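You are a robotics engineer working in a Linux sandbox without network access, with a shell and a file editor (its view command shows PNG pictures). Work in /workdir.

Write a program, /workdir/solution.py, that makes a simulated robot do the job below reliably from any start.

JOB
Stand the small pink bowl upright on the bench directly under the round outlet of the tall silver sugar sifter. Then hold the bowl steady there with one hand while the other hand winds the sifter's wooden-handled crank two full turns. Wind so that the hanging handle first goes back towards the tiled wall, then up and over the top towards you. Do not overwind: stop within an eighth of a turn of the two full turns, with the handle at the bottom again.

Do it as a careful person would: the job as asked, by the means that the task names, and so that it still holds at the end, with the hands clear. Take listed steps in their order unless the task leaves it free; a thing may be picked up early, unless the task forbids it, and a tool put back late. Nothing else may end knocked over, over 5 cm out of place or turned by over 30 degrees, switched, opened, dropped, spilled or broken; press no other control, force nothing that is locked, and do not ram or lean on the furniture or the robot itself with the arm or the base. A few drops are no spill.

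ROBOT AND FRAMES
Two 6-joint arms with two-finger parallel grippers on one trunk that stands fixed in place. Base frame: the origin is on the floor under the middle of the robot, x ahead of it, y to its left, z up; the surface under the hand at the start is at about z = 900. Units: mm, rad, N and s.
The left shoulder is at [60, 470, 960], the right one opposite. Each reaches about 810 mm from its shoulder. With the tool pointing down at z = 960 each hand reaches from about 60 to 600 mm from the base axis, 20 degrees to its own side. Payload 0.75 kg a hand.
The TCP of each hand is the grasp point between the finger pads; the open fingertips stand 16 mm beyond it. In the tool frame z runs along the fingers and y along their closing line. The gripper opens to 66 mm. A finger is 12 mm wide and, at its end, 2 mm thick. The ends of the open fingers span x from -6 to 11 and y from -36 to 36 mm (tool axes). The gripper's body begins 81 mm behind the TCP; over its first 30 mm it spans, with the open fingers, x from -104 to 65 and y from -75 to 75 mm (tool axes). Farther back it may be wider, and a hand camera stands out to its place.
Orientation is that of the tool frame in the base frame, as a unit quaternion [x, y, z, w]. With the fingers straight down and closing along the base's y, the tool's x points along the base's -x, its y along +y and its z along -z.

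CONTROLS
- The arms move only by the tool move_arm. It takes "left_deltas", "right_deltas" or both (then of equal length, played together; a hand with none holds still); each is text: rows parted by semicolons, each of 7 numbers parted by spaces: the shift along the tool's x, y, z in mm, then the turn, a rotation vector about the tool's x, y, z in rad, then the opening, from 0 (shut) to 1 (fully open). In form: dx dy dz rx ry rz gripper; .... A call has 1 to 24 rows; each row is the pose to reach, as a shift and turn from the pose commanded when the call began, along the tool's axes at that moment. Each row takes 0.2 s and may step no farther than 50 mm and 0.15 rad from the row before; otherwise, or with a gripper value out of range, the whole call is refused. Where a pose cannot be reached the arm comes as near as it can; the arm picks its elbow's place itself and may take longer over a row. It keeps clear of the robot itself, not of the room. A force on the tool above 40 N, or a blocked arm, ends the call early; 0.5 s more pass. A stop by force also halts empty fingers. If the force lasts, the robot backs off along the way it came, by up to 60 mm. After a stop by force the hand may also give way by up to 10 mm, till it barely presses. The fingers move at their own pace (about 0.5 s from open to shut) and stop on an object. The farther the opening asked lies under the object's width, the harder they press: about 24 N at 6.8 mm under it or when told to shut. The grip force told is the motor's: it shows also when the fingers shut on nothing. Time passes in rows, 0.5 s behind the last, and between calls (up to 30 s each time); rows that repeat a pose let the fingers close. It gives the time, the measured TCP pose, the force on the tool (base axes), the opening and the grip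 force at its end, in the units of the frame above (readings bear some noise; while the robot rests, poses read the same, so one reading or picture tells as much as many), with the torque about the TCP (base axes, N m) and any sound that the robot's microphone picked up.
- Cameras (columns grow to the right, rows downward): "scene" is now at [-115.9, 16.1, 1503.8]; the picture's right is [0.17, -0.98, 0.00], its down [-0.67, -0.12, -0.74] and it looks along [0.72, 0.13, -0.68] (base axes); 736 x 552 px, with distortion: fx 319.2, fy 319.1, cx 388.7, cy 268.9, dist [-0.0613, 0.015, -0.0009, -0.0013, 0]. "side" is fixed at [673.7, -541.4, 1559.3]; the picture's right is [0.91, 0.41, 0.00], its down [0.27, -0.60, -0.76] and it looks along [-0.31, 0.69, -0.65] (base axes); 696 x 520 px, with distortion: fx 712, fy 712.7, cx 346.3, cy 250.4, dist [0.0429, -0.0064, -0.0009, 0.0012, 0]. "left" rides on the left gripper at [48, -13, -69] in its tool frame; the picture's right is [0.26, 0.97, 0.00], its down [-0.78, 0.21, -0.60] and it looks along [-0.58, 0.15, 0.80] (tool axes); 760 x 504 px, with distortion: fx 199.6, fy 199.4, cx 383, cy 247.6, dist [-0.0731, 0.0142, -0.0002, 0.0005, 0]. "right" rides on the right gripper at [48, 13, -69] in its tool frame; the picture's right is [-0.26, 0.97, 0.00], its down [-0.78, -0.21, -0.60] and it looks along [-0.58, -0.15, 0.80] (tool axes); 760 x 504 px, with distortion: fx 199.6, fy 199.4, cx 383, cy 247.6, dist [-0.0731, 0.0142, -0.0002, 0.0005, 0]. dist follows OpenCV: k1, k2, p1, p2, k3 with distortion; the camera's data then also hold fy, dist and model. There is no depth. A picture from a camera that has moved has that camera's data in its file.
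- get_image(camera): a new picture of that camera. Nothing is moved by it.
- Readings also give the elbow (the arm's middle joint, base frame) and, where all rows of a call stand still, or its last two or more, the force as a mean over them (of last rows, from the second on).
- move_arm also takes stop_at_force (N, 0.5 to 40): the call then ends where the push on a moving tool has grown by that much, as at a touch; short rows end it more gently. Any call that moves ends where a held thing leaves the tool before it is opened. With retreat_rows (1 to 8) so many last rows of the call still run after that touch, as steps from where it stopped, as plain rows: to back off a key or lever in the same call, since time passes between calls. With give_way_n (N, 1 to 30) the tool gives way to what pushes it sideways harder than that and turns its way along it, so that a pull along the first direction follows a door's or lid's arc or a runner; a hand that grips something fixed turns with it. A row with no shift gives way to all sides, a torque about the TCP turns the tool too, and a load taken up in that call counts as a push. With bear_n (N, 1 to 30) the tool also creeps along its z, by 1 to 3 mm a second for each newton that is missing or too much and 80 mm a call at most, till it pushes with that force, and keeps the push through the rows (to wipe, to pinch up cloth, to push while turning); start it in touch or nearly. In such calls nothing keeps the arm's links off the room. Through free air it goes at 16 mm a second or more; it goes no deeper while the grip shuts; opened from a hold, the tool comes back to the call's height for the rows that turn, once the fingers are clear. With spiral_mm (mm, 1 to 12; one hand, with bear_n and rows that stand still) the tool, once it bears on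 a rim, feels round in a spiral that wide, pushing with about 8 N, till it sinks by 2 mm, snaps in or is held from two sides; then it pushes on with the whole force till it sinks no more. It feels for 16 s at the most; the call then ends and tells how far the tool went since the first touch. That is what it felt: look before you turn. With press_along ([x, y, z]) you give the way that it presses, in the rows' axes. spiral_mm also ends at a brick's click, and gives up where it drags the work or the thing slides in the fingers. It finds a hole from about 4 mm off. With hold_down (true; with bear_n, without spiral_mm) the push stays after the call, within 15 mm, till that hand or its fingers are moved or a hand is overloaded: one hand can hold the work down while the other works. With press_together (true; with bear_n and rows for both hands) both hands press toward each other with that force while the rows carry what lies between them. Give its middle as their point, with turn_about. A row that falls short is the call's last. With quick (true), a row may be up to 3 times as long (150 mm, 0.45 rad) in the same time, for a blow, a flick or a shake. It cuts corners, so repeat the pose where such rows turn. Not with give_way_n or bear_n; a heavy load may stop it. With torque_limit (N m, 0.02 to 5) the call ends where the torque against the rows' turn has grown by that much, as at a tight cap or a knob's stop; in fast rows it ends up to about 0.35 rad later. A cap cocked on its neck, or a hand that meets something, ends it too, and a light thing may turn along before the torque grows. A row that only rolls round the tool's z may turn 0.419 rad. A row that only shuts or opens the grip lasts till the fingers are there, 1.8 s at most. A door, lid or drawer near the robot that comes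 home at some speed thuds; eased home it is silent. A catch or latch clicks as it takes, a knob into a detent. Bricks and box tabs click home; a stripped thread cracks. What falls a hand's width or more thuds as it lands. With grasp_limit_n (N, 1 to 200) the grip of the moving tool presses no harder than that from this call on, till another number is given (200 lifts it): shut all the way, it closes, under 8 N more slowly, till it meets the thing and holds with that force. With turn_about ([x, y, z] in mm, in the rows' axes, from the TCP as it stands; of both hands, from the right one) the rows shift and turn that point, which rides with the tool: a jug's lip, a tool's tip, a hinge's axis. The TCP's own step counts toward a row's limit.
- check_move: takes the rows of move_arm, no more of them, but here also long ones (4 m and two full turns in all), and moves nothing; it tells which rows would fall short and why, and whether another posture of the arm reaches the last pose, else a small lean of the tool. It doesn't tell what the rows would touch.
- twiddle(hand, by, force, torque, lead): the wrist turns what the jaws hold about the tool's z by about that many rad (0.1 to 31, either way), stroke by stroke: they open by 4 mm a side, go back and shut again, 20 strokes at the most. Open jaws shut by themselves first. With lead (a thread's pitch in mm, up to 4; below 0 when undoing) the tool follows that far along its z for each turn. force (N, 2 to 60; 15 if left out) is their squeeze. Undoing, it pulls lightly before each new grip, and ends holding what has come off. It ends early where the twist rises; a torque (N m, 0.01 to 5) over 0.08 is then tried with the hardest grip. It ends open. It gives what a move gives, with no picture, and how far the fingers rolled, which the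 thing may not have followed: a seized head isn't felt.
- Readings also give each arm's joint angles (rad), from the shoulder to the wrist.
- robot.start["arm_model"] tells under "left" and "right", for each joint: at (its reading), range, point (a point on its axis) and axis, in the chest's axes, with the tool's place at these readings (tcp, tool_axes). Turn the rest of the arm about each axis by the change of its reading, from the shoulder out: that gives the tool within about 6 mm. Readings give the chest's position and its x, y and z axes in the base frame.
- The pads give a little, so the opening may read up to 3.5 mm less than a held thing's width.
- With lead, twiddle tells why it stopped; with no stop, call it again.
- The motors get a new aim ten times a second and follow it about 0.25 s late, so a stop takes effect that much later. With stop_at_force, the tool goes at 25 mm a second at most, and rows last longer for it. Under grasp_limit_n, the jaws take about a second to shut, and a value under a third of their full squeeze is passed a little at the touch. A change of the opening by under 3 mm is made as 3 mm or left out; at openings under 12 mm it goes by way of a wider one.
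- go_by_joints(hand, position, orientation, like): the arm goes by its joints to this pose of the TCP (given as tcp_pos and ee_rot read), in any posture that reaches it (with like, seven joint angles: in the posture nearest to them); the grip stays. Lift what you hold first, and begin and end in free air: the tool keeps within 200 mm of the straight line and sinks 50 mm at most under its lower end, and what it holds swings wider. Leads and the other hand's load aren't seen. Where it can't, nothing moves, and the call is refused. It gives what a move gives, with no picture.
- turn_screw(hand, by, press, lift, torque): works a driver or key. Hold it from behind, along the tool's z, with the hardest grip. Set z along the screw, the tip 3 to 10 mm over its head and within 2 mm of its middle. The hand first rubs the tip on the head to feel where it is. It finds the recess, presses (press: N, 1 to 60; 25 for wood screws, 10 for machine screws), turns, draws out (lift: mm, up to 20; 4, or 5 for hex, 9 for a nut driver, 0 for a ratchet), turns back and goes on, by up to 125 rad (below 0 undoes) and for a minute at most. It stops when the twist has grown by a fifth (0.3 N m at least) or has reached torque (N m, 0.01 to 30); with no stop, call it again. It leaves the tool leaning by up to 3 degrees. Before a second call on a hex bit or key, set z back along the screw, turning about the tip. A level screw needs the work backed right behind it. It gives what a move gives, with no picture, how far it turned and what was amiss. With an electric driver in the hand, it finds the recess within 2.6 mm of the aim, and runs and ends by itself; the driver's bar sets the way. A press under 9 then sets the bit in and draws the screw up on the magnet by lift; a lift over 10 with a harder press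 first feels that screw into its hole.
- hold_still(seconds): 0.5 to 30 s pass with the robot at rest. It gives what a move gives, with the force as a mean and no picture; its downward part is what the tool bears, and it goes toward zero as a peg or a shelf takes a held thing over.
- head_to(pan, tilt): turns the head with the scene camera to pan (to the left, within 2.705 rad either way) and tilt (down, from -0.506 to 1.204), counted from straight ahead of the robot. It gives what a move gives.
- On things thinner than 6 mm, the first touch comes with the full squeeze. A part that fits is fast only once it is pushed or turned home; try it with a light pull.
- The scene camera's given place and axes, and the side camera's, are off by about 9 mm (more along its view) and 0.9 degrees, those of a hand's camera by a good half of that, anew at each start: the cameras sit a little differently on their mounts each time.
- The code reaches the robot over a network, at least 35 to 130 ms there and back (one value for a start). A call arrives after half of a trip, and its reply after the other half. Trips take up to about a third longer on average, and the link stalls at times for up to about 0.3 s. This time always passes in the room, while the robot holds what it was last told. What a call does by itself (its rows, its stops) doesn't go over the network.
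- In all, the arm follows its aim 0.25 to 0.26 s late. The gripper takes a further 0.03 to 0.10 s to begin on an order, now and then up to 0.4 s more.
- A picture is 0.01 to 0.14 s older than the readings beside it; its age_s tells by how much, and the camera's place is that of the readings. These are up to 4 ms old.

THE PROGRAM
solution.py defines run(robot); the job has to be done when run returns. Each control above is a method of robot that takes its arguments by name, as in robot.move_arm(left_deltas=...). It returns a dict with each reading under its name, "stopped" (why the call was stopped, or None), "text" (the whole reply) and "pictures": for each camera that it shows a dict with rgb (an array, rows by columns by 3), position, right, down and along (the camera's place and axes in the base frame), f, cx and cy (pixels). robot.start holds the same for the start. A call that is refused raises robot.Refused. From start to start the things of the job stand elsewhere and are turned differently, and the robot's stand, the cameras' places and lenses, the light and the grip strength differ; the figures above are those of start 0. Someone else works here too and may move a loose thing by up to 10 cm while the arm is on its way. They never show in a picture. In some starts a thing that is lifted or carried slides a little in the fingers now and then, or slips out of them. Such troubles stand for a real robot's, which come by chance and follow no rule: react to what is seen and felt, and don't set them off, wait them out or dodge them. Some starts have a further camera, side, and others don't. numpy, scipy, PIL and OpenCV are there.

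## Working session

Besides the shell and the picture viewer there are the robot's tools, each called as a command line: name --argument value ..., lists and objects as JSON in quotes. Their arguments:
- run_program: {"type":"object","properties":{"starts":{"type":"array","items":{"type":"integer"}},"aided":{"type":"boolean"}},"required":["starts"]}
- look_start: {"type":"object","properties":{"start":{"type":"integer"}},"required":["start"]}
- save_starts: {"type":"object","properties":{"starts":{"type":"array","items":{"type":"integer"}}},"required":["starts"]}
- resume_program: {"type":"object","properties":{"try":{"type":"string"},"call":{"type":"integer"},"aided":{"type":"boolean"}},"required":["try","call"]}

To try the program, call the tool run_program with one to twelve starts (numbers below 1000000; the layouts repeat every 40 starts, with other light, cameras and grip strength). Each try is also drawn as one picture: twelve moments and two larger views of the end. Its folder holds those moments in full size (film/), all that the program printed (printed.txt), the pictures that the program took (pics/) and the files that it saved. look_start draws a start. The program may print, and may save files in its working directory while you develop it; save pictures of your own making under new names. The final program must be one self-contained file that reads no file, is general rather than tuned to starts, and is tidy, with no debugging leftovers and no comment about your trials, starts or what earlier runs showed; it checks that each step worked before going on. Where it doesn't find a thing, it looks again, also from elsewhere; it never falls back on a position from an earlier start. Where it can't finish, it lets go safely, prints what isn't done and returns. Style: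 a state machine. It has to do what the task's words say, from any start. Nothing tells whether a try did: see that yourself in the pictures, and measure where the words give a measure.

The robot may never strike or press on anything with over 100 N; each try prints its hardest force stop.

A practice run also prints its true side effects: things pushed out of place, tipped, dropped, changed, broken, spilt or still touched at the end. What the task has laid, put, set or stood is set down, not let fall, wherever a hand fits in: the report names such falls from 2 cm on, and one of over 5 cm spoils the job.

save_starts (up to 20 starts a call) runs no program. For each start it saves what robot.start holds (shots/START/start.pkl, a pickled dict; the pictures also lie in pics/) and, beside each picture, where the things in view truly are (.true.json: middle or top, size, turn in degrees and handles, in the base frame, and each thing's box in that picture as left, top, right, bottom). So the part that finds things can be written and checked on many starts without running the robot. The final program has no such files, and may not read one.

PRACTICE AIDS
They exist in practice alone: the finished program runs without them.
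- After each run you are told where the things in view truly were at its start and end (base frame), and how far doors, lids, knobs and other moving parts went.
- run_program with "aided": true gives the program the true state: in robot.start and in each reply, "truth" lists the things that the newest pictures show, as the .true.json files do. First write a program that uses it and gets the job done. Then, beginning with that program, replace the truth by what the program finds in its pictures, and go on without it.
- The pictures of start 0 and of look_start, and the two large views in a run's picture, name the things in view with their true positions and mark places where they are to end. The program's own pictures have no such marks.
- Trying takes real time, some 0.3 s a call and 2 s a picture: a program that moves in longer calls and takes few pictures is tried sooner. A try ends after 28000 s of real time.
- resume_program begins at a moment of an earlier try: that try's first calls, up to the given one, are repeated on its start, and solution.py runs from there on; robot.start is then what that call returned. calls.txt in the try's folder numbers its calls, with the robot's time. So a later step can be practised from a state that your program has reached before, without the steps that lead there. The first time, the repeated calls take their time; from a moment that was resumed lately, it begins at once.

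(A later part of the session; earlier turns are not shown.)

```bash
cd /workdir && cat dev/see.py; ls runs | tail -20
```

```text
class View:
    """A picture, freed of its distortion, with maps of its edges by direction."""

    WAYS = 12

    def __init__(self, picture):
        rgb, self.focal = picture["rgb"], picture["f"]
        self.position = np.array(picture["position"], float)
        self.axes = Rotation.from_matrix(
            np.array([picture[k] for k in ("right", "down", "along")]).T).as_matrix()
        lens = np.array([[self.focal, 0, picture["cx"]],
                         [0, picture.get("fy", self.focal), picture["cy"]], [0, 0, 1]])
        self.size = np.array(rgb.shape[1::-1]) + 60
        ideal = np.array([[self.focal, 0, self.size[0] / 2], [0, self.focal, self.size[1] / 2], [0, 0, 1]])
        maps = cv2.initUndistortRectifyMap(lens, np.array(picture.get("dist", [0.0] * 5)), None, ideal,
                                           tuple(int(n) for n in self.size), cv2.CV_32FC1)
        self.rgb = cv2.remap(rgb.astype(np.float32), *maps, cv2.INTER_LINEAR, borderMode=cv2.BORDER_REPLICATE)
        self.seen = cv2.remap(np.ones(rgb.shape[:2], np.uint8), *maps, cv2.INTER_NEAREST) > 0
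        self.seen[[0, -1]] = self.seen[:, [0, -1]] = False
        self.white = np.percentile(self.rgb[self.seen].mean(1), 85)
        self.log = cv2.GaussianBlur(np.log(self.rgb + 0.12 * self.white), (0, 0), 0.9)
        black = cv2.GaussianBlur(self.rgb.max(2), (0, 0), 1.5) < 0.22 * self.white
        self.dark = cv2.dilate(black.astype(np.uint8), np.ones((5, 5))) > 0

    def project(self, points):
        local = (points - self.position) @ self.axes
        return local[..., :2] / np.maximum(local[..., 2:], 5) * self.focal + self.size / 2

    def lookup(self, image, pixels, layer=None):
        u, v = np.moveaxis(np.clip(np.rint(pixels), 0, self.size - 1).astype(int), -1, 0)
        return image[v, u] if layer is None else image[layer, v, u]

    def directions(self, ends):
        """Which map of edges goes with each piece of a line, given by the pixels of its ends."""
        way = ends[..., 1, :] - ends[..., 0, :]
        return np.rint(np.arctan2(way[..., 0], -way[..., 1]) / np.pi * self.WAYS).astype(int) % self.WAYS

    def edges(self, image, hidden=None):
        """For each direction of a normal, how clearly an edge lies at each pixel (0 to 1)."""
        gx, gy = (cv2.Sobel(image, -1, *order, scale=0.125) for order in ((1, 0), (0, 1)))
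        xx, xy, yy = (gx * gx).sum(2), (gx * gy).sum(2), (gy * gy).sum(2)
        floor = 0.02 ** 2 + 0.8 * cv2.GaussianBlur(xx + yy, (0, 0), 2.5)
        unknown = ~self.seen if hidden is None else ~self.seen | hidden
        layers = []
        for a in np.arange(self.WAYS) * np.pi / self.WAYS:
            c, s = np.float32([np.cos(a), np.sin(a)])
            across = c * c * xx + 2 * c * s * xy + s * s * yy
            layer = np.maximum(across - 5 * (xx + yy - across), 0) / (0.5 * (xx + yy) + floor)
            layers.append(np.where(unknown, np.float32(0.15), np.minimum(layer, 1)))
        return layers


def fit(view, layers, outline, place, count, blurs=(4, 3, 2, 1.5, 1, 0.7, 0.5, 0.5), tries=6000):
    """Fit a model's edges to a picture by drawing its parameters ever more narrowly.

    The `count` parameters are in units of their expected spread. outline(x) gives the edges in
    sight, as short pieces, and place(pieces, x) puts these where the parameters x say.
    Returns the best parameters, the mean clearness of the edges there and the covariance that is left.
    """
    random = np.random.default_rng(0)
    best, spread, kept = np.zeros(count), 1.3 * np.eye(count), np.zeros((1, count))
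    for blur in blurs:
        pieces = outline(best)
        ends = view.project(place(pieces, best))
        if len(ends) < 20:
            return best, 0.0, np.eye(count)
        pixels, layer = ends.mean(1), view.directions(ends)
        slopes = np.stack([view.project(place(pieces, best + 0.1 * step)).mean(1) - pixels
                           for step in np.eye(count)]).astype(np.float32) * 10
        maps = np.stack([cv2.GaussianBlur(m, (0, 0), blur) for m in layers])
        drawn = kept[random.integers(len(kept), size=tries)] + random.normal(size=(tries, count)) @ spread
        drawn[:len(kept)] = kept
        shift = (drawn - best).astype(np.float32)
        u, v = (np.clip(shift @ slopes[..., k] + np.float32(pixels[:, k] + 0.5), 0, view.size[k] - 1)
                .astype(np.int32) for k in (0, 1))
        clearness = maps[layer, v, u].mean(1)
        order = np.argsort(0.004 / (1 + 0.4 * blur) * (drawn ** 2).sum(1) - clearness)
        kept, best = drawn[order[:40]], drawn[order[0]]
        spread = 0.55 * np.linalg.cholesky(np.cov(kept.T) + 1e-6 * np.eye(count)).T
    normals = (ends[:, 1] - ends[:, 0]) @ [[0, 1], [-1, 0]]
    effects = (slopes * normals).sum(2) / (np.linalg.norm(normals, axis=1) + 1e-6)
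    knowledge = (effects * maps[layer, v[order[0]], u[order[0]]]) @ effects.T / 30
    return kept[:10].mean(0), float(clearness[order[0]]), np.linalg.inv(np.eye(count) + knowledge)


def chain(corners, step):
    """A line through corners, cut into short pieces."""
    points = [p for a, b in zip(corners[:-1], corners[1:])
              for p in np.linspace(a, b, int(np.linalg.norm(np.subtract(b, a)) / step) + 2)[:-1]]
    points = np.array(points + [corners[-1]], float)
    return np.stack([points[:-1], points[1:]], 1)


FINGER_EDGE = [[16.9, 11.8, -16.0], [10.7, -0.4, 14.0], [0.0, 0.0, 14.0], [-8.0, 0.0, -26.0]]


def camera_offset(view, position, frame, gap):
    """How far (tool axes) a hand's camera sits from its stated place, by where it sees the fingers."""
    edge = chain(FINGER_EDGE, 1.5) + [0, gap / 2, 0]
    pieces = np.vstack([edge, edge * [1, -1, 1]])
    shade = np.minimum(view.rgb.max(2, keepdims=True) / view.white, 0.5).repeat(3, 2)
    layers = view.edges(cv2.GaussianBlur(0.5 * shade, (0, 0), 0.9))
    x, clearness, _ = fit(view, layers, lambda x: pieces, lambda p, x: position + (p - 4.5 * x) @ frame.T, 3,
                          blurs=(6, 4, 3, 2, 1.5, 1, 0.7, 0.5), tries=3000)
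    return 4.5 * x if clearness > 0.5 else np.zeros(3)


class Solid:
    """A convex body: the edges that it shows to an eye, and the points that it hides."""

    def __init__(self, points, step=4.0):
        hull = ConvexHull(points)
        self.normals, self.offsets = hull.equations[:, :3], hull.equations[:, 3]
        pieces, faces = [], []
        for face, (corners, beside) in enumerate(zip(hull.simplices, hull.neighbors)):
            for k, other in enumerate(beside):
                if other > face and self.normals[face] @ self.normals[other] < 0.9999:
                    pieces.append(chain(points[np.delete(corners, k)], step))
                    faces += [(face, other)] * len(pieces[-1])
        self.pieces, self.faces = np.vstack(pieces), np.array(faces)
        self.sharp = (self.normals[self.faces[:, 0]] * self.normals[self.faces[:, 1]]).sum(1) < 0.5

    def edges(self, eye):
        facing = (self.normals @ eye + self.offsets > 0)[self.faces].sum(1)
        return self.pieces[(facing == 1) | (self.sharp & (facing == 2))]

    def hides(self, eye, points):
        start, rate = self.normals @ eye + self.offsets + 0.3, (points - eye) @ self.normals.T + 1e-9
        enter = np.where(rate < 0, -start / rate, 0).max(1)
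        leave = np.where(rate > 0, -start / rate, 1).min(1)
        return enter < np.minimum(leave, 1)


RING = np.array([[np.cos(a), np.sin(a)] for a in np.arange(48) * np.pi / 24])


def turned(*profile, step=4.0):
    """An upright round body from (radius, height) pairs."""
    return Solid(np.array([[*(r * p), z] for r, z in profile for p in RING]), step)


def peg(radius, y0, y1, z, step):
    return Solid(np.array([[radius * c, y, z + radius * s] for y in (y0, y1) for c, s in RING[::2]]), step)


def block(xs, ys, zs):
    return Solid(np.array([[x, y, z] for x in xs for y in ys for z in zs], float))


# The sifter about the spot on the bench under its outlet, the crank about its axle, the bowl about its foot.
AXLE = np.array([0.0, 0.0, 200.0])
CRANK_RADIUS, HANDLE_END, HUB_END = 85.0, -127.0, -67.4
SIFTER = [turned((49.4, 225), (62, 330)), turned((51.7, 166), (51.7, 225)),
          block((50, 144), (-16, 16), (187, 212)), block((112, 144), (-16, 16), (11, 187)),
          block((93.5, 198.6), (-78, 78), (0, 11))]
CRANK = [peg(11.8, HANDLE_END, -64, -CRANK_RADIUS, 1.5), peg(10, HUB_END, -52, 0, 3.0),
         block((-7, 7), (-63, -57), (-CRANK_RADIUS, 0))]
BOWL_RADIUS, BOWL_HEIGHT = 41.1, 56.0
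BOWL = [turned((24.6, 0), (33.0, 9), (37.7, 21.4), (BOWL_RADIUS, BOWL_HEIGHT - 1), step=2.0)]


def outline(view, bodies, poses, first=0):
    """The edges in sight of each body (a list of solids) from the first on, in that body's own frame."""
    found = []
    for body, (axes, origin) in zip(bodies[first:], poses[first:]):
        pieces = np.vstack([solid.edges((view.position - origin) @ axes) for solid in body])
        points = pieces.mean(1) @ axes.T + origin
        shown = view.lookup(view.seen, view.project(points))
        for other, (other_axes, other_origin) in zip(bodies, poses):
            for solid in other:
                shown &= ~solid.hides((view.position - other_origin) @ other_axes,
                                      (points - other_origin) @ other_axes)
        found.append(pieces[shown])
    return found


def placed(pieces, poses):
    return np.vstack([part @ axes.T + origin for part, (axes, origin) in zip(pieces, poses)])


def match(view, layers, bodies, poses, count, **options):
    """Fit bodies whose poses are poses(x) to a picture."""
    return fit(view, layers, lambda x: outline(view, bodies, poses(x)),
               lambda pieces, x: placed(pieces, poses(x)), count, **options)


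def sifter_poses(spot, angle, tilt=np.eye(3)):
    """Poses of the sifter and its crank."""
    return [(tilt, spot), (tilt @ turn(-LEFT * np.radians(angle)), spot + tilt @ AXLE)]


def bench_grid(xs, ys, step):
    return np.array([[x, y, BENCH] for x in np.arange(*xs, step) for y in np.arange(*ys, step)])


def search_sifter(view):
    """The spot under the outlet from a picture of the whole bench, and how clear the match is."""
    layers = view.edges(view.log, view.dark)
    maps = np.stack([cv2.GaussianBlur(m, (0, 0), 1.5) for m in layers])
    shifts = np.vstack([bench_grid((-60, 60), (-60, 60), 5.0) + (z - BENCH) * UP for z in (-16, 0, 16)])
    found = []
    for middle in bench_grid((520, 800), (-300, 350), 120.0):
        poses = sifter_poses(middle, 0)
        pieces = placed(outline(view, [SIFTER, CRANK], poses), poses)[::2]
        scores = view.lookup(maps, view.project(pieces.mean(1) + shifts[:, None]),
                             view.directions(view.project(pieces))).mean(1)
        found.append((scores.max(), middle + shifts[scores.argmax()]))
    fits = []
    for _, spot in sorted(found, key=lambda f: -f[0])[:3]:
        def poses(x):
            return sifter_poses(spot + x[:3] * [12, 6, 10], 0, turn(x[3:] * 0.012))
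        x, clearness, _ = match(view, layers, [SIFTER, CRANK], poses, 6, blurs=(2, 1.5, 1, 0.7, 0.5), tries=2500)
        fits.append((clearness, poses(x)[0][1]))
    clearness, spot = max(fits, key=lambda f: f[0])
    return spot, clearness


def bowl_layers(view):
    """Edge maps that favour the bowl's outline, and how pink each pixel is beside the bench's wood."""
    log = np.log(cv2.GaussianBlur(view.rgb, (0, 0), 1.0) + 2)
    pixels = view.project(bench_grid((330, 760), (-300, 400), 6.0))
    samples = view.lookup(log, pixels)[view.lookup(view.seen & ~view.dark, pixels)]
    low, high = np.percentile(samples[:, 1], [45, 85])
    wood = np.median(samples[(samples[:, 1] >= low) & (samples[:, 1] <= high)], 0)
    red, green, blue = np.moveaxis(log - wood, 2, 0)
    tint = red - green - 0.25 * (red - blue)
    pink = np.interp(tint, [0.02, 0.08, 0.22, 0.34], [0, 1, 1, -0.5]).astype(np.float32)
    pink[view.dark | ~view.seen] = np.nan
    return view.edges(np.dstack([view.log, 2 * np.clip(tint, -0.02, 0.14)]), view.dark), pink


def pinkness(view, pink, rims):
    """By how much the picture is pinker just inside these rims than outside them, where they show."""
    ring = np.c_[RING, np.zeros(len(RING))]
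    rings = [view.lookup(pink, view.project(rims[:, None] + ring * r)) for r in (36, 22, 56)]
    inner, middle, outer = (np.nansum(r, 1) / (np.isfinite(r).sum(1) + 6) for r in rings)
    return 0.7 * inner + 0.3 * middle - np.maximum(outer, 0)


def search_bowl(view, spots):
    """The foot of the bowl, standing at or near one of the spots; its axes; how clear and how pink it is."""
    layers, pink = bowl_layers(view)
    rims = spots + BOWL_HEIGHT * UP
    scores = pinkness(view, pink, rims)
    order = np.argsort(-scores)[:400]
    ring = np.c_[RING, np.zeros(len(RING))] * BOWL_RADIUS
    ends = view.project(rims[order, None, None] + np.stack([ring, np.roll(ring, 1, 0)], 1))
    maps = np.stack([cv2.GaussianBlur(m, (0, 0), 2.0) for m in layers])
    scores = scores[order] + 2 * view.lookup(maps, ends.mean(2), view.directions(ends)).mean(1)
    return fit_bowl(view, spots[order[scores.argmax()]], np.eye(3), 5, 3, (layers, pink))


def fit_bowl(view, foot, axes, shift, tilt, prepared=None):
    """Fit the bowl near a pose that is known to `shift` mm and `tilt` degrees."""
    layers, pink = prepared or bowl_layers(view)

    def poses(x):
        leaning = turn(np.radians(tilt) * np.r_[x[3:], 0]) @ axes
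        return [(leaning, foot + (axes - leaning)[:, 2] * BOWL_HEIGHT + shift * x[:3])]

    x, clearness, _ = match(view, layers, [BOWL], poses, 5, tries=3000)
    axes, foot = poses(x)[0]
    return foot, axes, clearness, pinkness(view, pink, (foot + axes[:, 2] * BOWL_HEIGHT)[None])[0]


class Eye:
    """A hand's camera.

    From its pictures of the sifter it learns, as a Kalman filter, where the spot under the outlet
    is and by how much the arm's joints are off their readings.
    """

    JOINT_DOUBT = np.radians([1.2, 1.2, 1.5, 4.0, 2.0, 3.0])
    DRIFT = np.diag(np.r_[np.radians([0.1, 0.1, 0.1, 0.3, 0.2, 0.3]), 0.3, 0.3, 0.3] ** 2)
    PLAY = np.diag(np.r_[2.5, 2.5, 2.5, np.radians([0.9, 0.9, 0.9])] ** 2)

    def __init__(self, arm):
        self.arm = arm
        self.offset = camera_offset(View(arm.rig.robot.start["pictures"][arm.side]), *arm.reading, arm.gap)
        self.spot = self.seen = self.doubt = self.view = self.layers = None
        self.lean = np.eye(3)

    def expect(self, spot, doubt):
        self.spot = self.seen = spot
        self.doubt = np.diag(np.r_[self.JOINT_DOUBT, doubt, doubt, doubt] ** 2)

    def look(self):
        arm = self.arm
        view = View(arm.rig.call("get_image", camera=arm.side)["pictures"][arm.side])
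        view.position, view.axes = arm.truly(view.position + arm.reading[1] @ self.offset, view.axes)
        self.view, self.layers = view, view.edges(view.log, view.dark)
        return view

    def sight(self, angle, slack):
        """Fit the sifter in the newest picture, its crank near this angle. False if it doesn't show."""
        arm, view, pivot = self.arm, self.view, self.arm.position
        effect = np.c_[-arm.forward(arm.angles)[2], np.eye(6, 3)]
        doubt = self.doubt + self.DRIFT
        expected = effect @ doubt @ effect.T + self.PLAY
        spread = np.linalg.cholesky(expected)

        def poses(x):
            shift, lean = spread[:3] @ x[:6], turn(spread[3:] @ x[:6])
            return sifter_poses(pivot + lean @ (self.spot + shift - pivot), angle + slack * x[6], lean)

        x, clearness, left = match(view, self.layers, [SIFTER, CRANK], poses, 7,
                                   blurs=(5, 4, 3, 2.5, 2, 1.5, 1, 0.7, 0.5, 0.5), tries=8000)
        lean, seen = poses(x)[0]
        note_sifter(self, seen, lean, angle + slack * x[6], clearness, spread @ x[:6])  #dbg
        if clearness < 0.33:
            return False
        gain = doubt @ effect.T @ np.linalg.inv(expected)
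        change, frame = gain @ spread @ x[:6], arm.frame
        self.doubt = doubt - gain @ (expected - spread @ left[:6, :6] @ spread.T) @ gain.T
        arm.offsets, self.spot = arm.offsets + change[:6], self.spot + change[6:]
        swing = arm.frame @ frame.T
        view.position, self.seen = (arm.position + swing @ (p - pivot) for p in (view.position, seen))
        view.axes, self.lean = swing @ view.axes, swing @ lean
        return True

    def crank_scores(self, angles):
        """How well the crank's edges show in the newest picture at each of these angles."""
        view, scores = self.view, []
        maps = np.stack([cv2.GaussianBlur(m, (0, 0), 1.5) for m in self.layers])
        for angle in angles:
            poses = sifter_poses(self.seen, angle, self.lean)
            ends = view.project(placed(outline(view, [SIFTER, CRANK], poses, 1), poses[1:]))
            ends = ends[~view.lookup(view.dark, ends.mean(1))]
            scores.append((view.lookup(maps, ends.mean(1), view.directions(ends)).sum() + 2) / (len(ends) + 20))
        return np.array(scores)
030_start23
030_start3
030_start33
031_start40
031_start42
031_start48
031_start49
031_start50
031_start51
031_start56
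031_start57
031_start67
031_start72
032_start20
033_start23
033_start3
033_start31
033_start33
033_start60
033_start71
```

```bash
cd /workdir && cat dev/st.py dev/stops.py dev/calls.py; cut -c1-170 runs/033_start71/dev.txt | head -120
```

```text
import sys,glob,re,os
short={'survey':'S','find_bowl':'FB','take_bowl':'TB','back_off':'BACK','carry_bowl':'C','check_bowl':'ck','hold_bowl':'H','face_crank':'F','find_crank':'fc','take_handle':'th','reseat':'rs','leave_handle':'lh','leave_crank':'lh','turn_hub':'HUB','let_go':'END'}
for d in sorted(glob.glob('/workdir/runs/%s*'%sys.argv[1]),key=lambda d:int(d.split('start')[1])):
    f=d+'/dev.txt' if os.path.exists(d+'/dev.txt') else d+'/printed.txt'
    out=[]
    for l in open(f):
        m=re.match(r'== (\w+)  call (\d+)',l)
        if m: out.append(short.get(m[1],m[1])+(m[2] if m[1] in('back_off','take_bowl','face_crank','leave_crank') else ''))
        elif 'STOP' in l: out.append('[STOP %s]'%l.split('hand):')[-1][:28].strip())
        elif 'REFUSED' in l or 'Not done' in l: out.append('[%s]'%l.strip()[:120])
    print(os.path.basename(d),' '.join(out))
import sys,glob,pickle,numpy as np
np.set_printoptions(precision=2,suppress=True,linewidth=200)
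for d in sorted(glob.glob('/workdir/runs/%s*'%sys.argv[1])):
    log=pickle.load(open(d+'/log.pkl','rb')); now={}
    for i,(n,k,r) in enumerate(log):
        prev=dict(now); now.update(r)
        if r.get('stopped') and 'force' in r['stopped']:
            h=k.get('hand') or ('left' if 'left_deltas' in k else 'right'); J=[0,1,3,4,5,6]
            print(d.split('/')[-1],i,n,h,r['stopped'][:110])
            print('    from',np.array(prev[h+'_joint angles'])[J],prev[h+'_tcp_pos'],prev[h+'_force'])
            print('    to  ',np.array(k.get('like',[0]*7))[J],np.round(k.get('position',[0])))
            print('    at  ',np.array(now[h+'_joint angles'])[J],now[h+'_tcp_pos'],now[h+'_force'])
exec(open('/workdir/dev/vis.py').read())
run,side,a,b=sys.argv[1],sys.argv[2],int(sys.argv[3]),int(sys.argv[4])
log=pickle.load(open('/workdir/runs/%s/log.pkl'%run,'rb'))
for i,(n,k,d) in enumerate(log):
    if a<=i<=b and n!='get_image':
        rows=k.get(side+'_deltas','')
        print(i,n,'t=%.1f'%d['time_s'],len(rows.split(';')),{x:y for x,y in k.items() if 'deltas' not in x and x not in('like','orientation')},'pos',d[side+'_tcp_pos'],'q',np.round(np.array(d[side+'_joint angles'])[[0,1,3,4,5,6]]*1000),'gap',d[side+'_finger_gap'],'|',[l for l in d['text'].splitlines() if ':' not in l[:22] or 'short' in l or 'reach' in l])
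== survey  call 0 t=0
scene sifter [ 653.1 -129.1  897.3] 0.4878924787044525
== find_bowl  call 16 t=20
  26 bowl [557. -82. 931.] tilt 4 clear 0.48 pink 0.71 | tilt 0 err [6. 5. 3.] | gap 66.0
  28 bowl [566. -80. 929.] tilt 2 clear 0.61 pink 0.73 | tilt 0 err [15.  7.  1.] | gap 66.0
== take_bowl  call 28 t=36
dip 50 homing False
  30 bowl [561. -85. 928.] tilt 1 clear 0.54 pink 0.68 | tilt 0 err [10.  2.  0.] | gap 66.0
  32 bowl [507. -57. 932.] tilt 2 clear 0.46 pink 0.37 | tilt 0 err [7. 6. 4.] | gap 66.0
== take_bowl  call 34 t=47
dip 60 homing False
  36 bowl [510. -61. 925.] tilt 2 clear 0.62 pink 0.58 | tilt 0 err [10.  2. -3.] | gap 66.0
  38 bowl [506. -57. 931.] tilt 3 clear 0.64 pink 0.68 | tilt 0 err [6. 6. 3.] | gap 66.0
  41 bowl [506. -56. 932.] tilt 2 clear 0.62 pink 0.43 | tilt 0 err [6. 7. 4.] | gap 66.0
== carry_bowl  call 42 t=56
  45 bowl [509. -55. 944.] tilt 1 clear 0.55 pink 0.62 | tilt 1 err [8. 4. 3.] | gap 66.0
  47 bowl [ 515. -133.  943.] tilt 2 clear 0.53 pink 0.60 | tilt 1 err [6. 6. 3.] | gap 66.0
  49 bowl [ 523. -144.  944.] tilt 3 clear 0.54 pink 0.58 | tilt 1 err [6. 6. 4.] | gap 66.0
== check_bowl  call 50 t=64
  52 bowl [ 523. -145.  932.] tilt 2 clear 0.58 pink 0.43 | tilt 0 err [5. 5. 4.] | gap 66.0
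miss [124.5  19.7   0. ]
== take_bowl  call 54 t=69
dip 36 homing True
  56 bowl [ 527. -145.  932.] tilt 3 clear 0.58 pink 0.85 | tilt 0 err [9. 5. 4.] | gap 66.0
  58 bowl [ 528. -144.  931.] tilt 6 clear 0.49 pink 0.72 | tilt 0 err [10.  6.  3.] | gap 66.0
  61 bowl [ 524. -144.  932.] tilt 1 clear 0.51 pink 0.59 | tilt 0 err [6. 6. 4.] | gap 66.0
== carry_bowl  call 65 t=83
  68 bowl [ 528. -135.  941.] tilt 4 clear 0.59 pink 0.77 | tilt 2 err [8. 8. 3.] | gap 66.0
  70 bowl [ 606. -128.  941.] tilt 3 clear 0.64 pink 0.75 | tilt 2 err [9. 7. 3.] | gap 66.0
  75 bowl [ 648. -122.  932.] tilt 3 clear 0.49 pink 0.80 | tilt 6 err [10.  4.  2.] | gap 66.0
== check_bowl  call 78 t=100
  80 bowl [ 645. -121.  931.] tilt 2 clear 0.63 pink 0.70 | tilt 0 err [8. 7. 3.] | gap 66.0
miss [ 2.4 -1.6 -0. ]
== hold_bowl  call 80 t=101
  82 bowl [ 660. -117.  931.] tilt 5 clear 0.41 pink 0.76 | tilt 4 err [10.  9.  2.] | gap 66.0
miss [-12.2  -5.   -0. ]
== back_off  call 82 t=105
  86 bowl [ 659. -121.  928.] tilt 3 clear 0.53 pink 0.80 | tilt 0 err [10.  6. -0.] | gap 66.0
== take_bowl  call 86 t=111
dip 36 homing True
  88 bowl [ 659. -121.  928.] tilt 3 clear 0.60 pink 0.86 | tilt 0 err [10.  6.  0.] | gap 66.0
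  90 bowl [ 659. -122.  929.] tilt 3 clear 0.48 pink 0.80 | tilt 0 err [10.  5.  1.] | gap 66.0
  93 bowl [ 657. -121.  930.] tilt 1 clear 0.57 pink 0.62 | tilt 0 err [8. 6. 2.] | gap 66.0
== carry_bowl  call 96 t=126
  101 bowl [ 664. -117.  935.] tilt 0 clear 0.55 pink 0.65 | tilt 4 err [9. 7. 2.] | gap 66.0
  106 bowl [ 648. -123.  936.] tilt 1 clear 0.58 pink 0.77 | tilt 4 err [9. 6. 2.] | gap 66.0
== check_bowl  call 110 t=140
  112 bowl [ 651. -123.  930.] tilt 0 clear 0.70 pink 0.68 | tilt 0 err [9. 6. 2.] | gap 66.0
miss [-3.  1. -0.]
== hold_bowl  call 112 t=142
  114 bowl [ 648. -122.  931.] tilt 2 clear 0.57 pink 0.79 | tilt 3 err [7. 7. 2.] | gap 66.0
miss [ 0.5  0.1 -0. ]
== change_hands  call 114 t=146
  130 l z [ 3. 16.  2.] [-3.6  4.6  2.8] clear 0.47 n 648 spot [8. 8. 2.]
== rest_on_bowl  call 138 t=178
  139 l z [ 2. -4. -4.] [ 0.1  0.4 -0.9] clear 0.43 n 862 spot [ 7. 15.  3.]
  139 bowl [ 658. -120.  928.] tilt 0 clear 0.60 pink 0.55 | tilt 0 err [16. 10.  0.] | gap 30.1
   STOP call 140 stopped (left hand): the force on the tool passed its limit at 82 N (the readings are from after the stop); the commanded pose is now the measured one
   STOP call 141 stopped (left hand): the force on the tool passed its limit at 60 N (the readings are from after the stop); the commanded pose is now the measured one
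   height 88.7 [-2.5, 5.6, -0.5] [642.0, -130.0, 928.0] 0
   height 87.4 [10.6, -13.4, -0.2] [642.0, -130.0, 928.0] 0
   height 84.3 [-2.3, 1.4, -3.2] [642.0, -130.0, 928.0] 0
   height 88.6 [-14.9, 17.0, -4.8] [642.0, -130.0, 928.0] 0
   height 83.0 [8.7, -9.0, 0.7] [642.0, -130.0, 928.0] 0
   height 85.9 [-4.8, 5.1, -1.1] [642.0, -130.0, 928.0] 0
   height 72.9 [15.8, -18.2, 1.3] [642.0, -130.0, 928.0] 0
   height 76.7 [-14.5, 14.5, -5.5] [642.0, -130.0, 928.0] 0
   height 73.7 [-7.7, 7.5, -3.1] [642.0, -130.0, 928.0] 0
   height 72.9 [-0.2, -0.6, -1.7] [642.0, -130.0, 928.0] 0
   height 63.2 [-7.4, 8.4, -4.9] [642.0, -130.0, 928.0] 0
   height 63.9 [6.0, -6.3, 0.2] [642.0, -130.0, 928.0] 0
   height 60.4 [-4.7, 3.4, -3.0] [642.0, -130.0, 928.0] 0
   height 54.9 [12.4, -13.9, -0.7] [642.0, -130.0, 928.0] 0
   height 55.1 [5.5, -4.7, -1.7] [642.0, -130.0, 928.0] 0
   height 55.3 [-10.9, 12.1, -4.1] [642.0, -130.0, 928.0] 0
   height 55.0 [12.8, -14.9, 2.5] [642.0, -130.0, 928.0] 0
   height 52.1 [5.3, -7.5, -1.2] [642.0, -130.0, 928.0] 0
   height 51.3 [-14.1, 14.6, -5.3] [642.0, -130.0, 928.0] 0
   height 49.7 [-13.9, 15.1, -5.4] [642.0, -130.0, 928.0] 0
   height 42.8 [-4.6, 4.4, -3.5] [642.0, -130.0, 928.0] 0
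   height 47.7 [-14.9, 14.0, -4.8] [642.0, -130.0, 928.0] 0
   height 48.3 [-16.5, 16.3, -4.1] [642.0, -130.0, 928.0] 0
   height 29.3 [20.0, -21.2, 0.9] [642.0, -130.0, 928.0] 0
   height 38.5 [12.4, -14.0, 3.2] [642.0, -130.0, 928.0] 0
   height 40.1 [-15.8, 16.4, -3.8] [642.0, -130.0, 928.0] 0
   height 31.0 [15.4, -15.9, 3.6] [642.0, -130.0, 928.0] 0
   height 33.3 [-14.3, 15.1, -4.3] [642.0, -130.0, 928.0] 0
   height 27.2 [-10.3, 11.1, -4.4] [642.0, -130.0, 928.0] 0
   height 32.4 [-6.1, 7.8, -2.2] [642.0, -130.0, 928.0] 0
   STOP call 174 stopped (left hand): the force on the tool passed its limit at 40 N (the readings are from after the stop); the commanded pose is now the measured one
   STOP call 175 stopped (left hand): the force on the tool passed its limit at 40 N (the readings are from after the stop); the commanded pose is now the measured one
== find_bowl  call 175 t=212
  185 bowl [ 646. -124.  933.] tilt 2 clear 0.27 pink 0.38 | tilt 0 err [4. 6. 5.] | gap 30.1
  187 bowl [ 650. -123.  927.] tilt 1 clear 0.46 pink 0.70 | tilt 0 err [ 8.  7. -1.] | gap 30.1
== take_bowl  call 187 t=226
dip 36 homing True
== back_off  call 191 t=233
  192 bowl [ 653. -123.  928.] tilt 3 clear 0.65 pink 0.85 | tilt 0 err [11.  7.  0.] | gap 30.1
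== take_bowl  call 192 t=233
dip 36 homing True
== back_off  call 196 t=238
  197 bowl [ 653. -123.  928.] tilt 2 clear 0.64 pink 0.87 | tilt 0 err [11.  7.  0.] | gap 30.1
== take_bowl  call 197 t=238
dip 36 homing True
== back_off  call 201 t=244
  202 bowl [ 653. -123.  928.] tilt 2 clear 0.64 pink 0.87 | tilt 0 err [11.  7.  0.] | gap 30.1
== take_bowl  call 202 t=244
dip 36 homing True
== back_off  call 206 t=249
  207 bowl [ 652. -123.  929.] tilt 3 clear 0.64 pink 0.86 | tilt 0 err [10.  7.  1.] | gap 30.1
== take_bowl  call 207 t=249
dip 36 homing True
== back_off  call 211 t=254
  212 bowl [ 652. -123.  929.] tilt 3 clear 0.66 pink 0.86 | tilt 0 err [10.  7.  1.] | gap 30.1
== let_go  call 212 t=254
Not done: no success in the step take_bowl. The crank has gone 0 of 720 degrees.
```

```bash
cd /workdir && cut -c1-170 runs/033_start31/dev.txt | head -150; python dev/stops.py 033
```

```text
== survey  call 0 t=0
scene sifter [ 643.9 -138.9  906.7] 0.45280176401138306
== find_bowl  call 12 t=15
  22 bowl [559. -94. 930.] tilt 1 clear 0.43 pink 0.71 | tilt 0 err [ 8. -7.  2.] | gap 66.0
  24 bowl [566. -81. 930.] tilt 1 clear 0.62 pink 0.73 | tilt 0 err [15.  6.  2.] | gap 66.0
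== take_bowl  call 24 t=30
dip 50 homing False
  26 bowl [560. -86. 924.] tilt 4 clear 0.51 pink 0.69 | tilt 0 err [ 9.  1. -4.] | gap 66.0
  28 bowl [557. -85. 931.] tilt 1 clear 0.57 pink 0.75 | tilt 0 err [6. 2. 3.] | gap 66.0
  31 bowl [551. -82. 936.] tilt 2 clear 0.59 pink 0.70 | tilt 0 err [0. 5. 8.] | gap 66.0
== carry_bowl  call 36 t=47
  39 bowl [556. -80. 947.] tilt 2 clear 0.47 pink 0.71 | tilt 1 err [0. 5. 8.] | gap 66.0
  41 bowl [ 513. -142.  944.] tilt 2 clear 0.34 pink 0.56 | tilt 11 err [-6.  7. 12.] | gap 66.0
  44 bowl [ 528. -156.  936.] tilt 5 clear 0.40 pink 0.71 | tilt 10 err [4. 1. 4.] | gap 66.0
  46 bowl [ 519. -152.  937.] tilt 3 clear 0.47 pink 0.74 | tilt 7 err [2. 2. 7.] | gap 66.0
== check_bowl  call 47 t=58
  49 bowl [ 516. -149.  936.] tilt 2 clear 0.62 pink 0.72 | tilt 0 err [0. 5. 8.] | gap 66.0
miss [127.4  18.7  -0. ]
== take_bowl  call 51 t=62
dip 39 homing True
  53 bowl [ 520. -152.  934.] tilt 2 clear 0.56 pink 0.85 | tilt 0 err [4. 2. 6.] | gap 66.0
  55 bowl [ 520. -151.  934.] tilt 4 clear 0.55 pink 0.73 | tilt 0 err [4. 3. 6.] | gap 66.0
  57 bowl [ 518. -150.  933.] tilt 1 clear 0.56 pink 0.74 | tilt 0 err [2. 4. 5.] | gap 66.0
== carry_bowl  call 59 t=73
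  61 bowl [ 523. -148.  935.] tilt 6 clear 0.36 pink 0.77 | tilt 8 err [3. 0. 2.] | gap 66.0
  63 bowl [ 603. -137.  935.] tilt 3 clear 0.40 pink 0.79 | tilt 8 err [5. 2. 1.] | gap 66.0
   STOP call 65 stopped in row 1 (right hand): the force on the tool passed its limit at 40 N (the readings are from after the stop); the commanded pose is now the me
== back_off  call 65 t=81
  69 bowl [ 635. -115.  930.] tilt 1 clear 0.60 pink 0.79 | tilt 0 err [2. 5. 2.] | gap 66.0
== take_bowl  call 69 t=85
dip 39 homing True
  71 bowl [ 637. -116.  929.] tilt 3 clear 0.59 pink 0.85 | tilt 0 err [4. 4. 1.] | gap 66.0
  73 bowl [ 636. -115.  930.] tilt 2 clear 0.62 pink 0.78 | tilt 0 err [3. 5. 2.] | gap 66.0
  75 bowl [ 637. -115.  930.] tilt 1 clear 0.63 pink 0.70 | tilt 0 err [4. 5. 2.] | gap 66.0
== carry_bowl  call 76 t=97
  81 bowl [ 637. -114.  938.] tilt 3 clear 0.49 pink 0.81 | tilt 3 err [3. 4. 3.] | gap 66.0
   STOP call 85 stopped in row 1 (right hand): the force on the tool passed its limit at 40 N (the readings are from after the stop); the commanded pose is now the me
== back_off  call 85 t=106
   STOP call 87 stopped in row 3 (right hand): the force on the tool passed its limit at 40 N (the readings are from after the stop); the commanded pose is now the me
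  89 bowl [ 654. -130.  929.] tilt 1 clear 0.62 pink 0.79 | tilt 0 err [4. 5. 1.] | gap 66.0
== take_bowl  call 89 t=109
dip 36 homing True
  91 bowl [ 655. -130.  927.] tilt 2 clear 0.55 pink 0.87 | tilt 0 err [ 7.  5. -1.] | gap 66.0
  93 bowl [ 654. -132.  929.] tilt 4 clear 0.49 pink 0.84 | tilt 0 err [6. 3. 1.] | gap 66.0
  95 bowl [ 654. -129.  930.] tilt 1 clear 0.59 pink 0.68 | tilt 0 err [6. 6. 2.] | gap 66.0
== carry_bowl  call 96 t=122
  101 bowl [ 655. -129.  934.] tilt 1 clear 0.44 pink 0.71 | tilt 2 err [5. 6. 2.] | gap 66.0
   STOP call 103 stopped in row 1 (right hand): the force on the tool passed its limit at 40 N (the readings are from after the stop); the commanded pose is now the me
== back_off  call 103 t=128
   STOP call 105 stopped in row 3 (right hand): the force on the tool passed its limit at 40 N (the readings are from after the stop); the commanded pose is now the me
  107 bowl [ 651. -127.  926.] tilt 4 clear 0.58 pink 0.77 | tilt 0 err [ 7.  5. -2.] | gap 66.0
== take_bowl  call 107 t=132
dip 36 homing True
  109 bowl [ 652. -128.  927.] tilt 3 clear 0.55 pink 0.88 | tilt 0 err [ 8.  4. -1.] | gap 66.0
  111 bowl [ 652. -128.  929.] tilt 3 clear 0.48 pink 0.84 | tilt 0 err [8. 4. 1.] | gap 66.0
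  113 bowl [ 650. -127.  928.] tilt 1 clear 0.61 pink 0.67 | tilt 0 err [6. 5. 0.] | gap 66.0
== carry_bowl  call 114 t=143
  119 bowl [ 652. -129.  933.] tilt 3 clear 0.37 pink 0.74 | tilt 2 err [6. 4. 1.] | gap 66.0
  124 bowl [ 646. -121.  933.] tilt 3 clear 0.39 pink 0.79 | tilt 2 err [6. 4. 1.] | gap 66.0
   STOP call 125 stopped in row 1 (right hand): the force on the tool passed its limit at 40 N (the readings are from after the stop); the commanded pose is now the me
== back_off  call 125 t=154
  129 bowl [ 644. -122.  927.] tilt 4 clear 0.54 pink 0.79 | tilt 0 err [ 6.  3. -1.] | gap 66.0
== take_bowl  call 129 t=158
dip 36 homing True
  131 bowl [ 646. -120.  926.] tilt 2 clear 0.54 pink 0.87 | tilt 0 err [ 8.  5. -2.] | gap 66.0
  133 bowl [ 646. -121.  928.] tilt 3 clear 0.52 pink 0.81 | tilt 0 err [8. 4. 0.] | gap 66.0
  136 bowl [ 644. -120.  929.] tilt 1 clear 0.65 pink 0.65 | tilt 0 err [6. 5. 1.] | gap 66.0
== carry_bowl  call 139 t=173
  144 bowl [ 644. -121.  934.] tilt 2 clear 0.39 pink 0.79 | tilt 1 err [6. 3. 1.] | gap 66.0
   STOP call 148 stopped in row 1 (right hand): the force on the tool passed its limit at 40 N (the readings are from after the stop); the commanded pose is now the me
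== back_off  call 148 t=182
  152 bowl [ 646. -127.  927.] tilt 5 clear 0.50 pink 0.77 | tilt 0 err [ 6.  3. -1.] | gap 66.0
== take_bowl  call 152 t=186
dip 36 homing True
  154 bowl [ 648. -125.  926.] tilt 3 clear 0.55 pink 0.88 | tilt 0 err [ 8.  5. -2.] | gap 66.0
  156 bowl [ 648. -126.  928.] tilt 3 clear 0.50 pink 0.81 | tilt 0 err [8. 4. 0.] | gap 66.0
  161 bowl [ 646. -125.  929.] tilt 1 clear 0.58 pink 0.70 | tilt 0 err [6. 5. 1.] | gap 66.0
== carry_bowl  call 166 t=204
   STOP call 169 stopped in row 1 (right hand): the force on the tool passed its limit at 40 N (the readings are from after the stop); the commanded pose is now the me
== back_off  call 169 t=206
  173 bowl [ 644. -120.  928.] tilt 4 clear 0.53 pink 0.78 | tilt 0 err [8. 5. 0.] | gap 66.0
== take_bowl  call 173 t=210
dip 36 homing True
  175 bowl [ 645. -120.  926.] tilt 3 clear 0.58 pink 0.87 | tilt 0 err [ 9.  5. -2.] | gap 66.0
  177 bowl [ 644. -118.  928.] tilt 4 clear 0.57 pink 0.81 | tilt 0 err [ 8.  7. -0.] | gap 66.0
  179 bowl [ 642. -120.  929.] tilt 1 clear 0.61 pink 0.67 | tilt 0 err [6. 5. 1.] | gap 66.0
== carry_bowl  call 182 t=224
  187 bowl [ 643. -118.  934.] tilt 3 clear 0.41 pink 0.77 | tilt 2 err [7. 5. 0.] | gap 66.0
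== back_off  call 191 t=233
   STOP call 193 stopped in row 3 (right hand): the force on the tool passed its limit at 40 N (the readings are from after the stop); the commanded pose is now the me
  195 bowl [ 655. -134.  928.] tilt 1 clear 0.55 pink 0.68 | tilt 0 err [ 7.  5. -0.] | gap 66.0
== take_bowl  call 195 t=236
dip 36 homing True
  197 bowl [ 657. -134.  926.] tilt 2 clear 0.55 pink 0.88 | tilt 0 err [ 9.  5. -2.] | gap 66.0
  199 bowl [ 657. -135.  927.] tilt 3 clear 0.51 pink 0.84 | tilt 0 err [ 9.  4. -1.] | gap 66.0
  201 bowl [ 656. -134.  928.] tilt 1 clear 0.57 pink 0.62 | tilt 0 err [ 8.  5. -0.] | gap 66.0
== carry_bowl  call 202 t=247
  207 bowl [ 665. -133.  932.] tilt 1 clear 0.37 pink 0.75 | tilt 3 err [ 9.  5. -2.] | gap 66.0
  212 bowl [ 652. -126.  932.] tilt 5 clear 0.41 pink 0.78 | tilt 3 err [14.  1. -3.] | gap 66.0
  215 bowl [ 645. -127.  935.] tilt 5 clear 0.42 pink 0.76 | tilt 3 err [12.  1. -2.] | gap 66.0
  218 bowl [ 647. -122.  936.] tilt 3 clear 0.41 pink 0.80 | tilt 4 err [13.  2. -3.] | gap 66.0
== check_bowl  call 219 t=265
  221 bowl [ 643. -117.  926.] tilt 2 clear 0.61 pink 0.76 | tilt 0 err [ 7.  5. -2.] | gap 66.0
miss [ 3.3 -7.5  0. ]
== hold_bowl  call 221 t=266
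  223 bowl [ 648. -123.  925.] tilt 5 clear 0.46 pink 0.75 | tilt 2 err [16.  1. -4.] | gap 66.0
miss [-0.7 -0.5  0. ]
== change_hands  call 223 t=270
  239 l z [ 5. 12. -1.] [-3.4  4.5  2.9] clear 0.52 n 631 spot [ 7.  6. -1.]
== rest_on_bowl  call 247 t=302
  248 l z [ 1. -0.  3.] [-0.2 -0.2 -0.8] clear 0.41 n 849 spot [ 8. 10. -1.]
  248 bowl [ 647. -116.  927.] tilt 0 clear 0.60 pink 0.59 | tilt 0 err [14.  9. -1.] | gap 30.0
   height 24.3 [17.6, -12.4, -4.5] [633.0, -125.0, 928.0] 0
   height 23.2 [31.8, -15.1, -5.9] [633.0, -125.0, 928.0] 0
   height 27.6 [-13.3, 5.2, -4.0] [633.0, -125.0, 928.0] 0
   height 31.7 [-16.9, 9.2, -3.9] [633.0, -125.0, 928.0] 0
   height 31.5 [-4.6, 3.1, -3.1] [633.0, -125.0, 928.0] 0
   height 32.8 [-19.8, 12.2, -0.5] [633.0, -125.0, 928.0] 0
   height 32.6 [-19.1, 16.5, -2.8] [633.0, -125.0, 928.0] 0
   height 31.1 [17.8, -10.6, 1.4] [633.0, -125.0, 928.0] 0
   height 29.4 [12.6, -7.9, 1.5] [633.0, -125.0, 928.0] 0
   height 26.8 [-13.3, 9.9, -1.9] [633.0, -125.0, 928.0] 0
   height 24.3 [16.0, -10.5, 1.1] [633.0, -125.0, 928.0] 0
   height 20.3 [-21.3, 17.0, -2.3] [633.0, -125.0, 928.0] 0
   height 20.6 [-22.2, 18.3, -1.7] [633.0, -125.0, 928.0] 0
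   height 16.1 [2.3, -0.5, -0.8] [633.0, -125.0, 928.0] 0
   height 13.9 [-21.6, 15.8, -2.5] [633.0, -125.0, 928.0] 0
   height 12.2 [-11.3, 9.9, -1.2] [633.0, -125.0, 928.0] 0
   height 10.1 [9.1, -6.6, 1.6] [633.0, -125.0, 928.0] 0
   height 6.4 [15.7, -12.0, -0.4] [633.0, -125.0, 928.0] 0
   height 2.4 [-17.3, 15.0, -3.4] [633.0, -125.0, 928.0] 0
   height 1.1 [16.8, -12.3, 0.5] [633.0, -125.0, 928.0] 0
   height 0.1 [-9.5, 6.4, -1.8] [633.0, -124.0, 928.0] 0
   height -0.0 [17.7, -15.4, 2.3] [633.0, -124.0, 928.0] 1
== face_crank  call 273 t=324
== find_crank  call 280 t=331
  281 r z [-1. -1.  0.] [ 0.4  0.4 -0.2] clear 0.59 n 236 spot [ 7.  8. -1.] angle -1 score 0.40 (true 0.0)
overlap 98.2
== take_handle  call 281 t=331
  283 r z [ 0.  1. -2.] [ 0.2 -0.5  0.3] clear 0.62 n 314 spot [ 7.  7. -1.] angle 0 score 0.45 (true 0.0)
  289 r z [ 1.  1. -1.] [0.1 0.4 0.4] clear 0.59 n 390 spot [ 6.  7. -1.] angle 26 score 0.47 (true 27.8)
       phase 32 lag 6 open 31 gap 32.1 | handle y -103 side -6.3 depth 3.9 | f [-4. -2. -0.] q [ 38.  56. 121.  -1.  36. 167.]
  292 r z [-1. -1.  1.] [-0.2 -0.4 -0.1] clear 0.61 n 510 spot [ 7.  7. -1.] angle 60 score 0.51 (true 60.7)
       phase 64 lag 4 open 31 gap 32.1 | handle y -105 side -5.4 depth 1.9 | f [2. 1. 1.] q [ 36.  60. 121.  -6.   1. 161.]
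  295 r z [-2.  0. -1.] [ 0.  -0.3 -0.1] clear 0.70 n 364 spot [ 7.  7. -1.] angle 94 score 0.40 (true 94.1)
       phase 96 lag 2 open 31 gap 32.1 | handle y -108 side -4.8 depth 1.4 | f [-6. -2. -1.] q [ 35.  63. 121. -17. -35. 159.]
  298 r z [-1. -0. -1.] [ 0.1 -0.8  0.3] clear 0.59 n 309 spot [ 6.  7. -1.] angle 128 score 0.42 (true 127.6)
       phase 128 lag -0 open 31 gap 31.8 | handle y -109 side -3.9 depth 3.5 | f [-7. -2.  2.] q [ 30.  65. 121. -44. -70. 169.]
  301 r z [ 0. -0. -0.] [-0.4 -0.3  0.4] clear 0.53 n 309 spot [ 6.  7. -1.] angle 158 score 0.35 (true 157.4)
       phase 160 lag 2 open 31 gap 31.8 | handle y -106 side -3.3 depth -0.0 | f [-7. -3.  3.] q [  28.   70.  121.  -47. -112.  150.]
033_start31 65 move_arm right stopped in row 1 (right hand): the force on the tool passed its limit at 40 N (the readings are from after the
    from [ 0.73  0.72  1.03 -0.76  0.72 -2.38] [618.0, -93.1, 966.9] [-30.4, -22.0, -4.8]
    to   [0 0 0 0 0 0] [0]
    at   [ 0.73  0.73  1.02 -0.75  0.73 -2.38] [617.6, -90.8, 966.4] [8.2, 8.9, 2.4]
033_start31 85 move_arm right stopped in row 1 (right hand): the force on the tool passed its limit at 40 N (the readings are from after the
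    from [ 0.71  0.8   0.9  -0.67  0.77 -2.53] [633.7, -90.6, 962.0] [-27.5, -17.8, -10.5]
    to   [0 0 0 0 0 0] [0]
    at   [ 0.7   0.8   0.91 -0.67  0.76 -2.52] [637.9, -97.2, 962.0] [1.7, 1.0, -0.4]
033_start31 87 move_arm right stopped in row 3 (right hand): the force on the tool passed its limit at 40 N (the readings are from after the
    from [ 0.7   0.8   0.91 -0.67  0.76 -2.52] [637.7, -97.3, 961.8] [3.3, 3.8, 1.3]
    to   [0 0 0 0 0 0] [0]
    at   [ 0.71  0.76  0.96 -0.68  0.76 -2.5 ] [626.9, -98.2, 961.9] [-21.8, -18.5, -5.1]
033_start31 103 move_arm right stopped in row 1 (right hand): the force on the tool passed its limit at 40 N (the readings are from after the
    from [ 0.72  0.79  0.94 -0.79  0.73 -2.39] [636.2, -91.6, 963.7] [28.8, 25.5, -6.3]
    to   [0 0 0 0 0 0] [0]
    at   [ 0.72  0.78  0.95 -0.79  0.73 -2.38] [634.4, -91.2, 964.1] [-13.4, -10.7, -2.4]
033_start31 105 move_arm right stopped in row 3 (right hand): the force on the tool passed its limit at 40 N (the readings are from after the
    from [ 0.72  0.79  0.95 -0.79  0.73 -2.39] [634.3, -91.1, 964.1] [-16.7, -13.8, -3.5]
    to   [0 0 0 0 0 0] [0]
    at   [ 0.74  0.72  1.03 -0.81  0.73 -2.35] [619.8, -91.9, 975.8] [-20.5, -14.5, -0.3]
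033_start31 125 move_arm right stopped in row 1 (right hand): the force on the tool passed its limit at 40 N (the readings are from after the
    from [ 0.73  0.79  0.94 -0.79  0.74 -2.38] [631.3, -84.2, 963.8] [23.7, 22.4, -8.1]
    to   [0 0 0 0 0 0] [0]
    at   [ 0.73  0.78  0.95 -0.79  0.73 -2.38] [630.1, -85.0, 964.3] [-15.4, -14.7, -2.9]
033_start31 148 move_arm right stopped in row 1 (right hand): the force on the tool passed its limit at 40 N (the readings are from after the
    from [ 0.73  0.78  0.96 -0.78  0.72 -2.41] [628.8, -84.5, 964.1] [20.6, 25.3, -8.7]
    to   [0 0 0 0 0 0] [0]
    at   [ 0.72  0.78  0.97 -0.78  0.72 -2.41] [631.4, -89.1, 963.8] [1.9, 1.5, 0.2]
033_start31 169 move_arm right stopped in row 1 (right hand): the force on the tool passed its limit at 40 N (the readings are from after the
    from [ 0.73  0.78  0.96 -0.8   0.72 -2.37] [629.3, -85.3, 964.4] [-11.2, -8.1, -15.2]
    to   [0 0 0 0 0 0] [0]
    at   [ 0.73  0.79  0.95 -0.79  0.73 -2.37] [629.8, -84.2, 962.6] [9.7, 8.9, 1.1]
033_start31 193 move_arm right stopped in row 3 (right hand): the force on the tool passed its limit at 40 N (the readings are from after the
    from [ 0.7   0.78  0.97 -0.77  0.7  -2.43] [639.9, -98.5, 963.6] [11.8, 12.2, -12.9]
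    to   [0 0 0 0 0 0] [0]
    at   [ 0.7   0.75  1.   -0.77  0.7  -2.42] [635.0, -102.9, 963.6] [-21.4, -17.0, -4.1]
033_start71 140 go_by_joints left stopped (left hand): the force on the tool passed its limit at 82 N (the readings are from after the stop); th
    from [0.84 0.98 0.53 0.08 0.41 0.03] [566.3, -109.8, 1030.0] [8.2, -8.4, 6.2]
    to   [0.76 0.93 0.36 0.07 0.09 0.03] [ 609.  -57. 1212.]
    at   [ 0.85  1.04  0.4  -0.04  0.33  0.09] [579.4, -114.8, 1060.8] [3.7, -6.7, 1.8]
033_start71 141 go_by_joints left stopped (left hand): the force on the tool passed its limit at 60 N (the readings are from after the stop); th
    from [ 0.85  1.04  0.4  -0.04  0.33  0.09] [579.4, -114.8, 1060.8] [3.7, -6.7, 1.8]
    to   [0.76 0.99 0.36 0.07 0.09 0.03] [ 619.  -66. 1164.]
    at   [ 0.83  1.07  0.39 -0.03  0.27  0.12] [593.6, -108.6, 1055.3] [5.1, -7.4, 3.0]
033_start71 174 go_by_joints left stopped (left hand): the force on the tool passed its limit at 40 N (the readings are from after the stop); th
    from [0.93 1.02 0.47 0.07 0.42 0.03] [518.9, -153.7, 1019.7] [12.8, -15.5, 2.8]
    to   [ 0.88  0.75  0.45  0.05  0.53 -0.37] [ 515.  -93. 1222.]
    at   [ 0.9   0.97  0.46  0.05  0.5  -0.26] [531.9, -132.5, 1049.9] [-14.8, 18.4, -6.2]
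033_start71 175 go_by_joints left stopped (left hand): the force on the tool passed its limit at 40 N (the readings are from after the stop); th
    from [ 0.9   0.97  0.46  0.05  0.5  -0.26] [531.9, -132.5, 1049.9] [-14.8, 18.4, -6.2]
    to   [ 0.85  0.68  0.45  0.03  0.59 -0.68] [ 520.  -61. 1256.]
    at   [ 0.88  0.92  0.47  0.04  0.54 -0.51] [541.6, -114.1, 1076.6] [-12.6, 14.6, -6.0]
```

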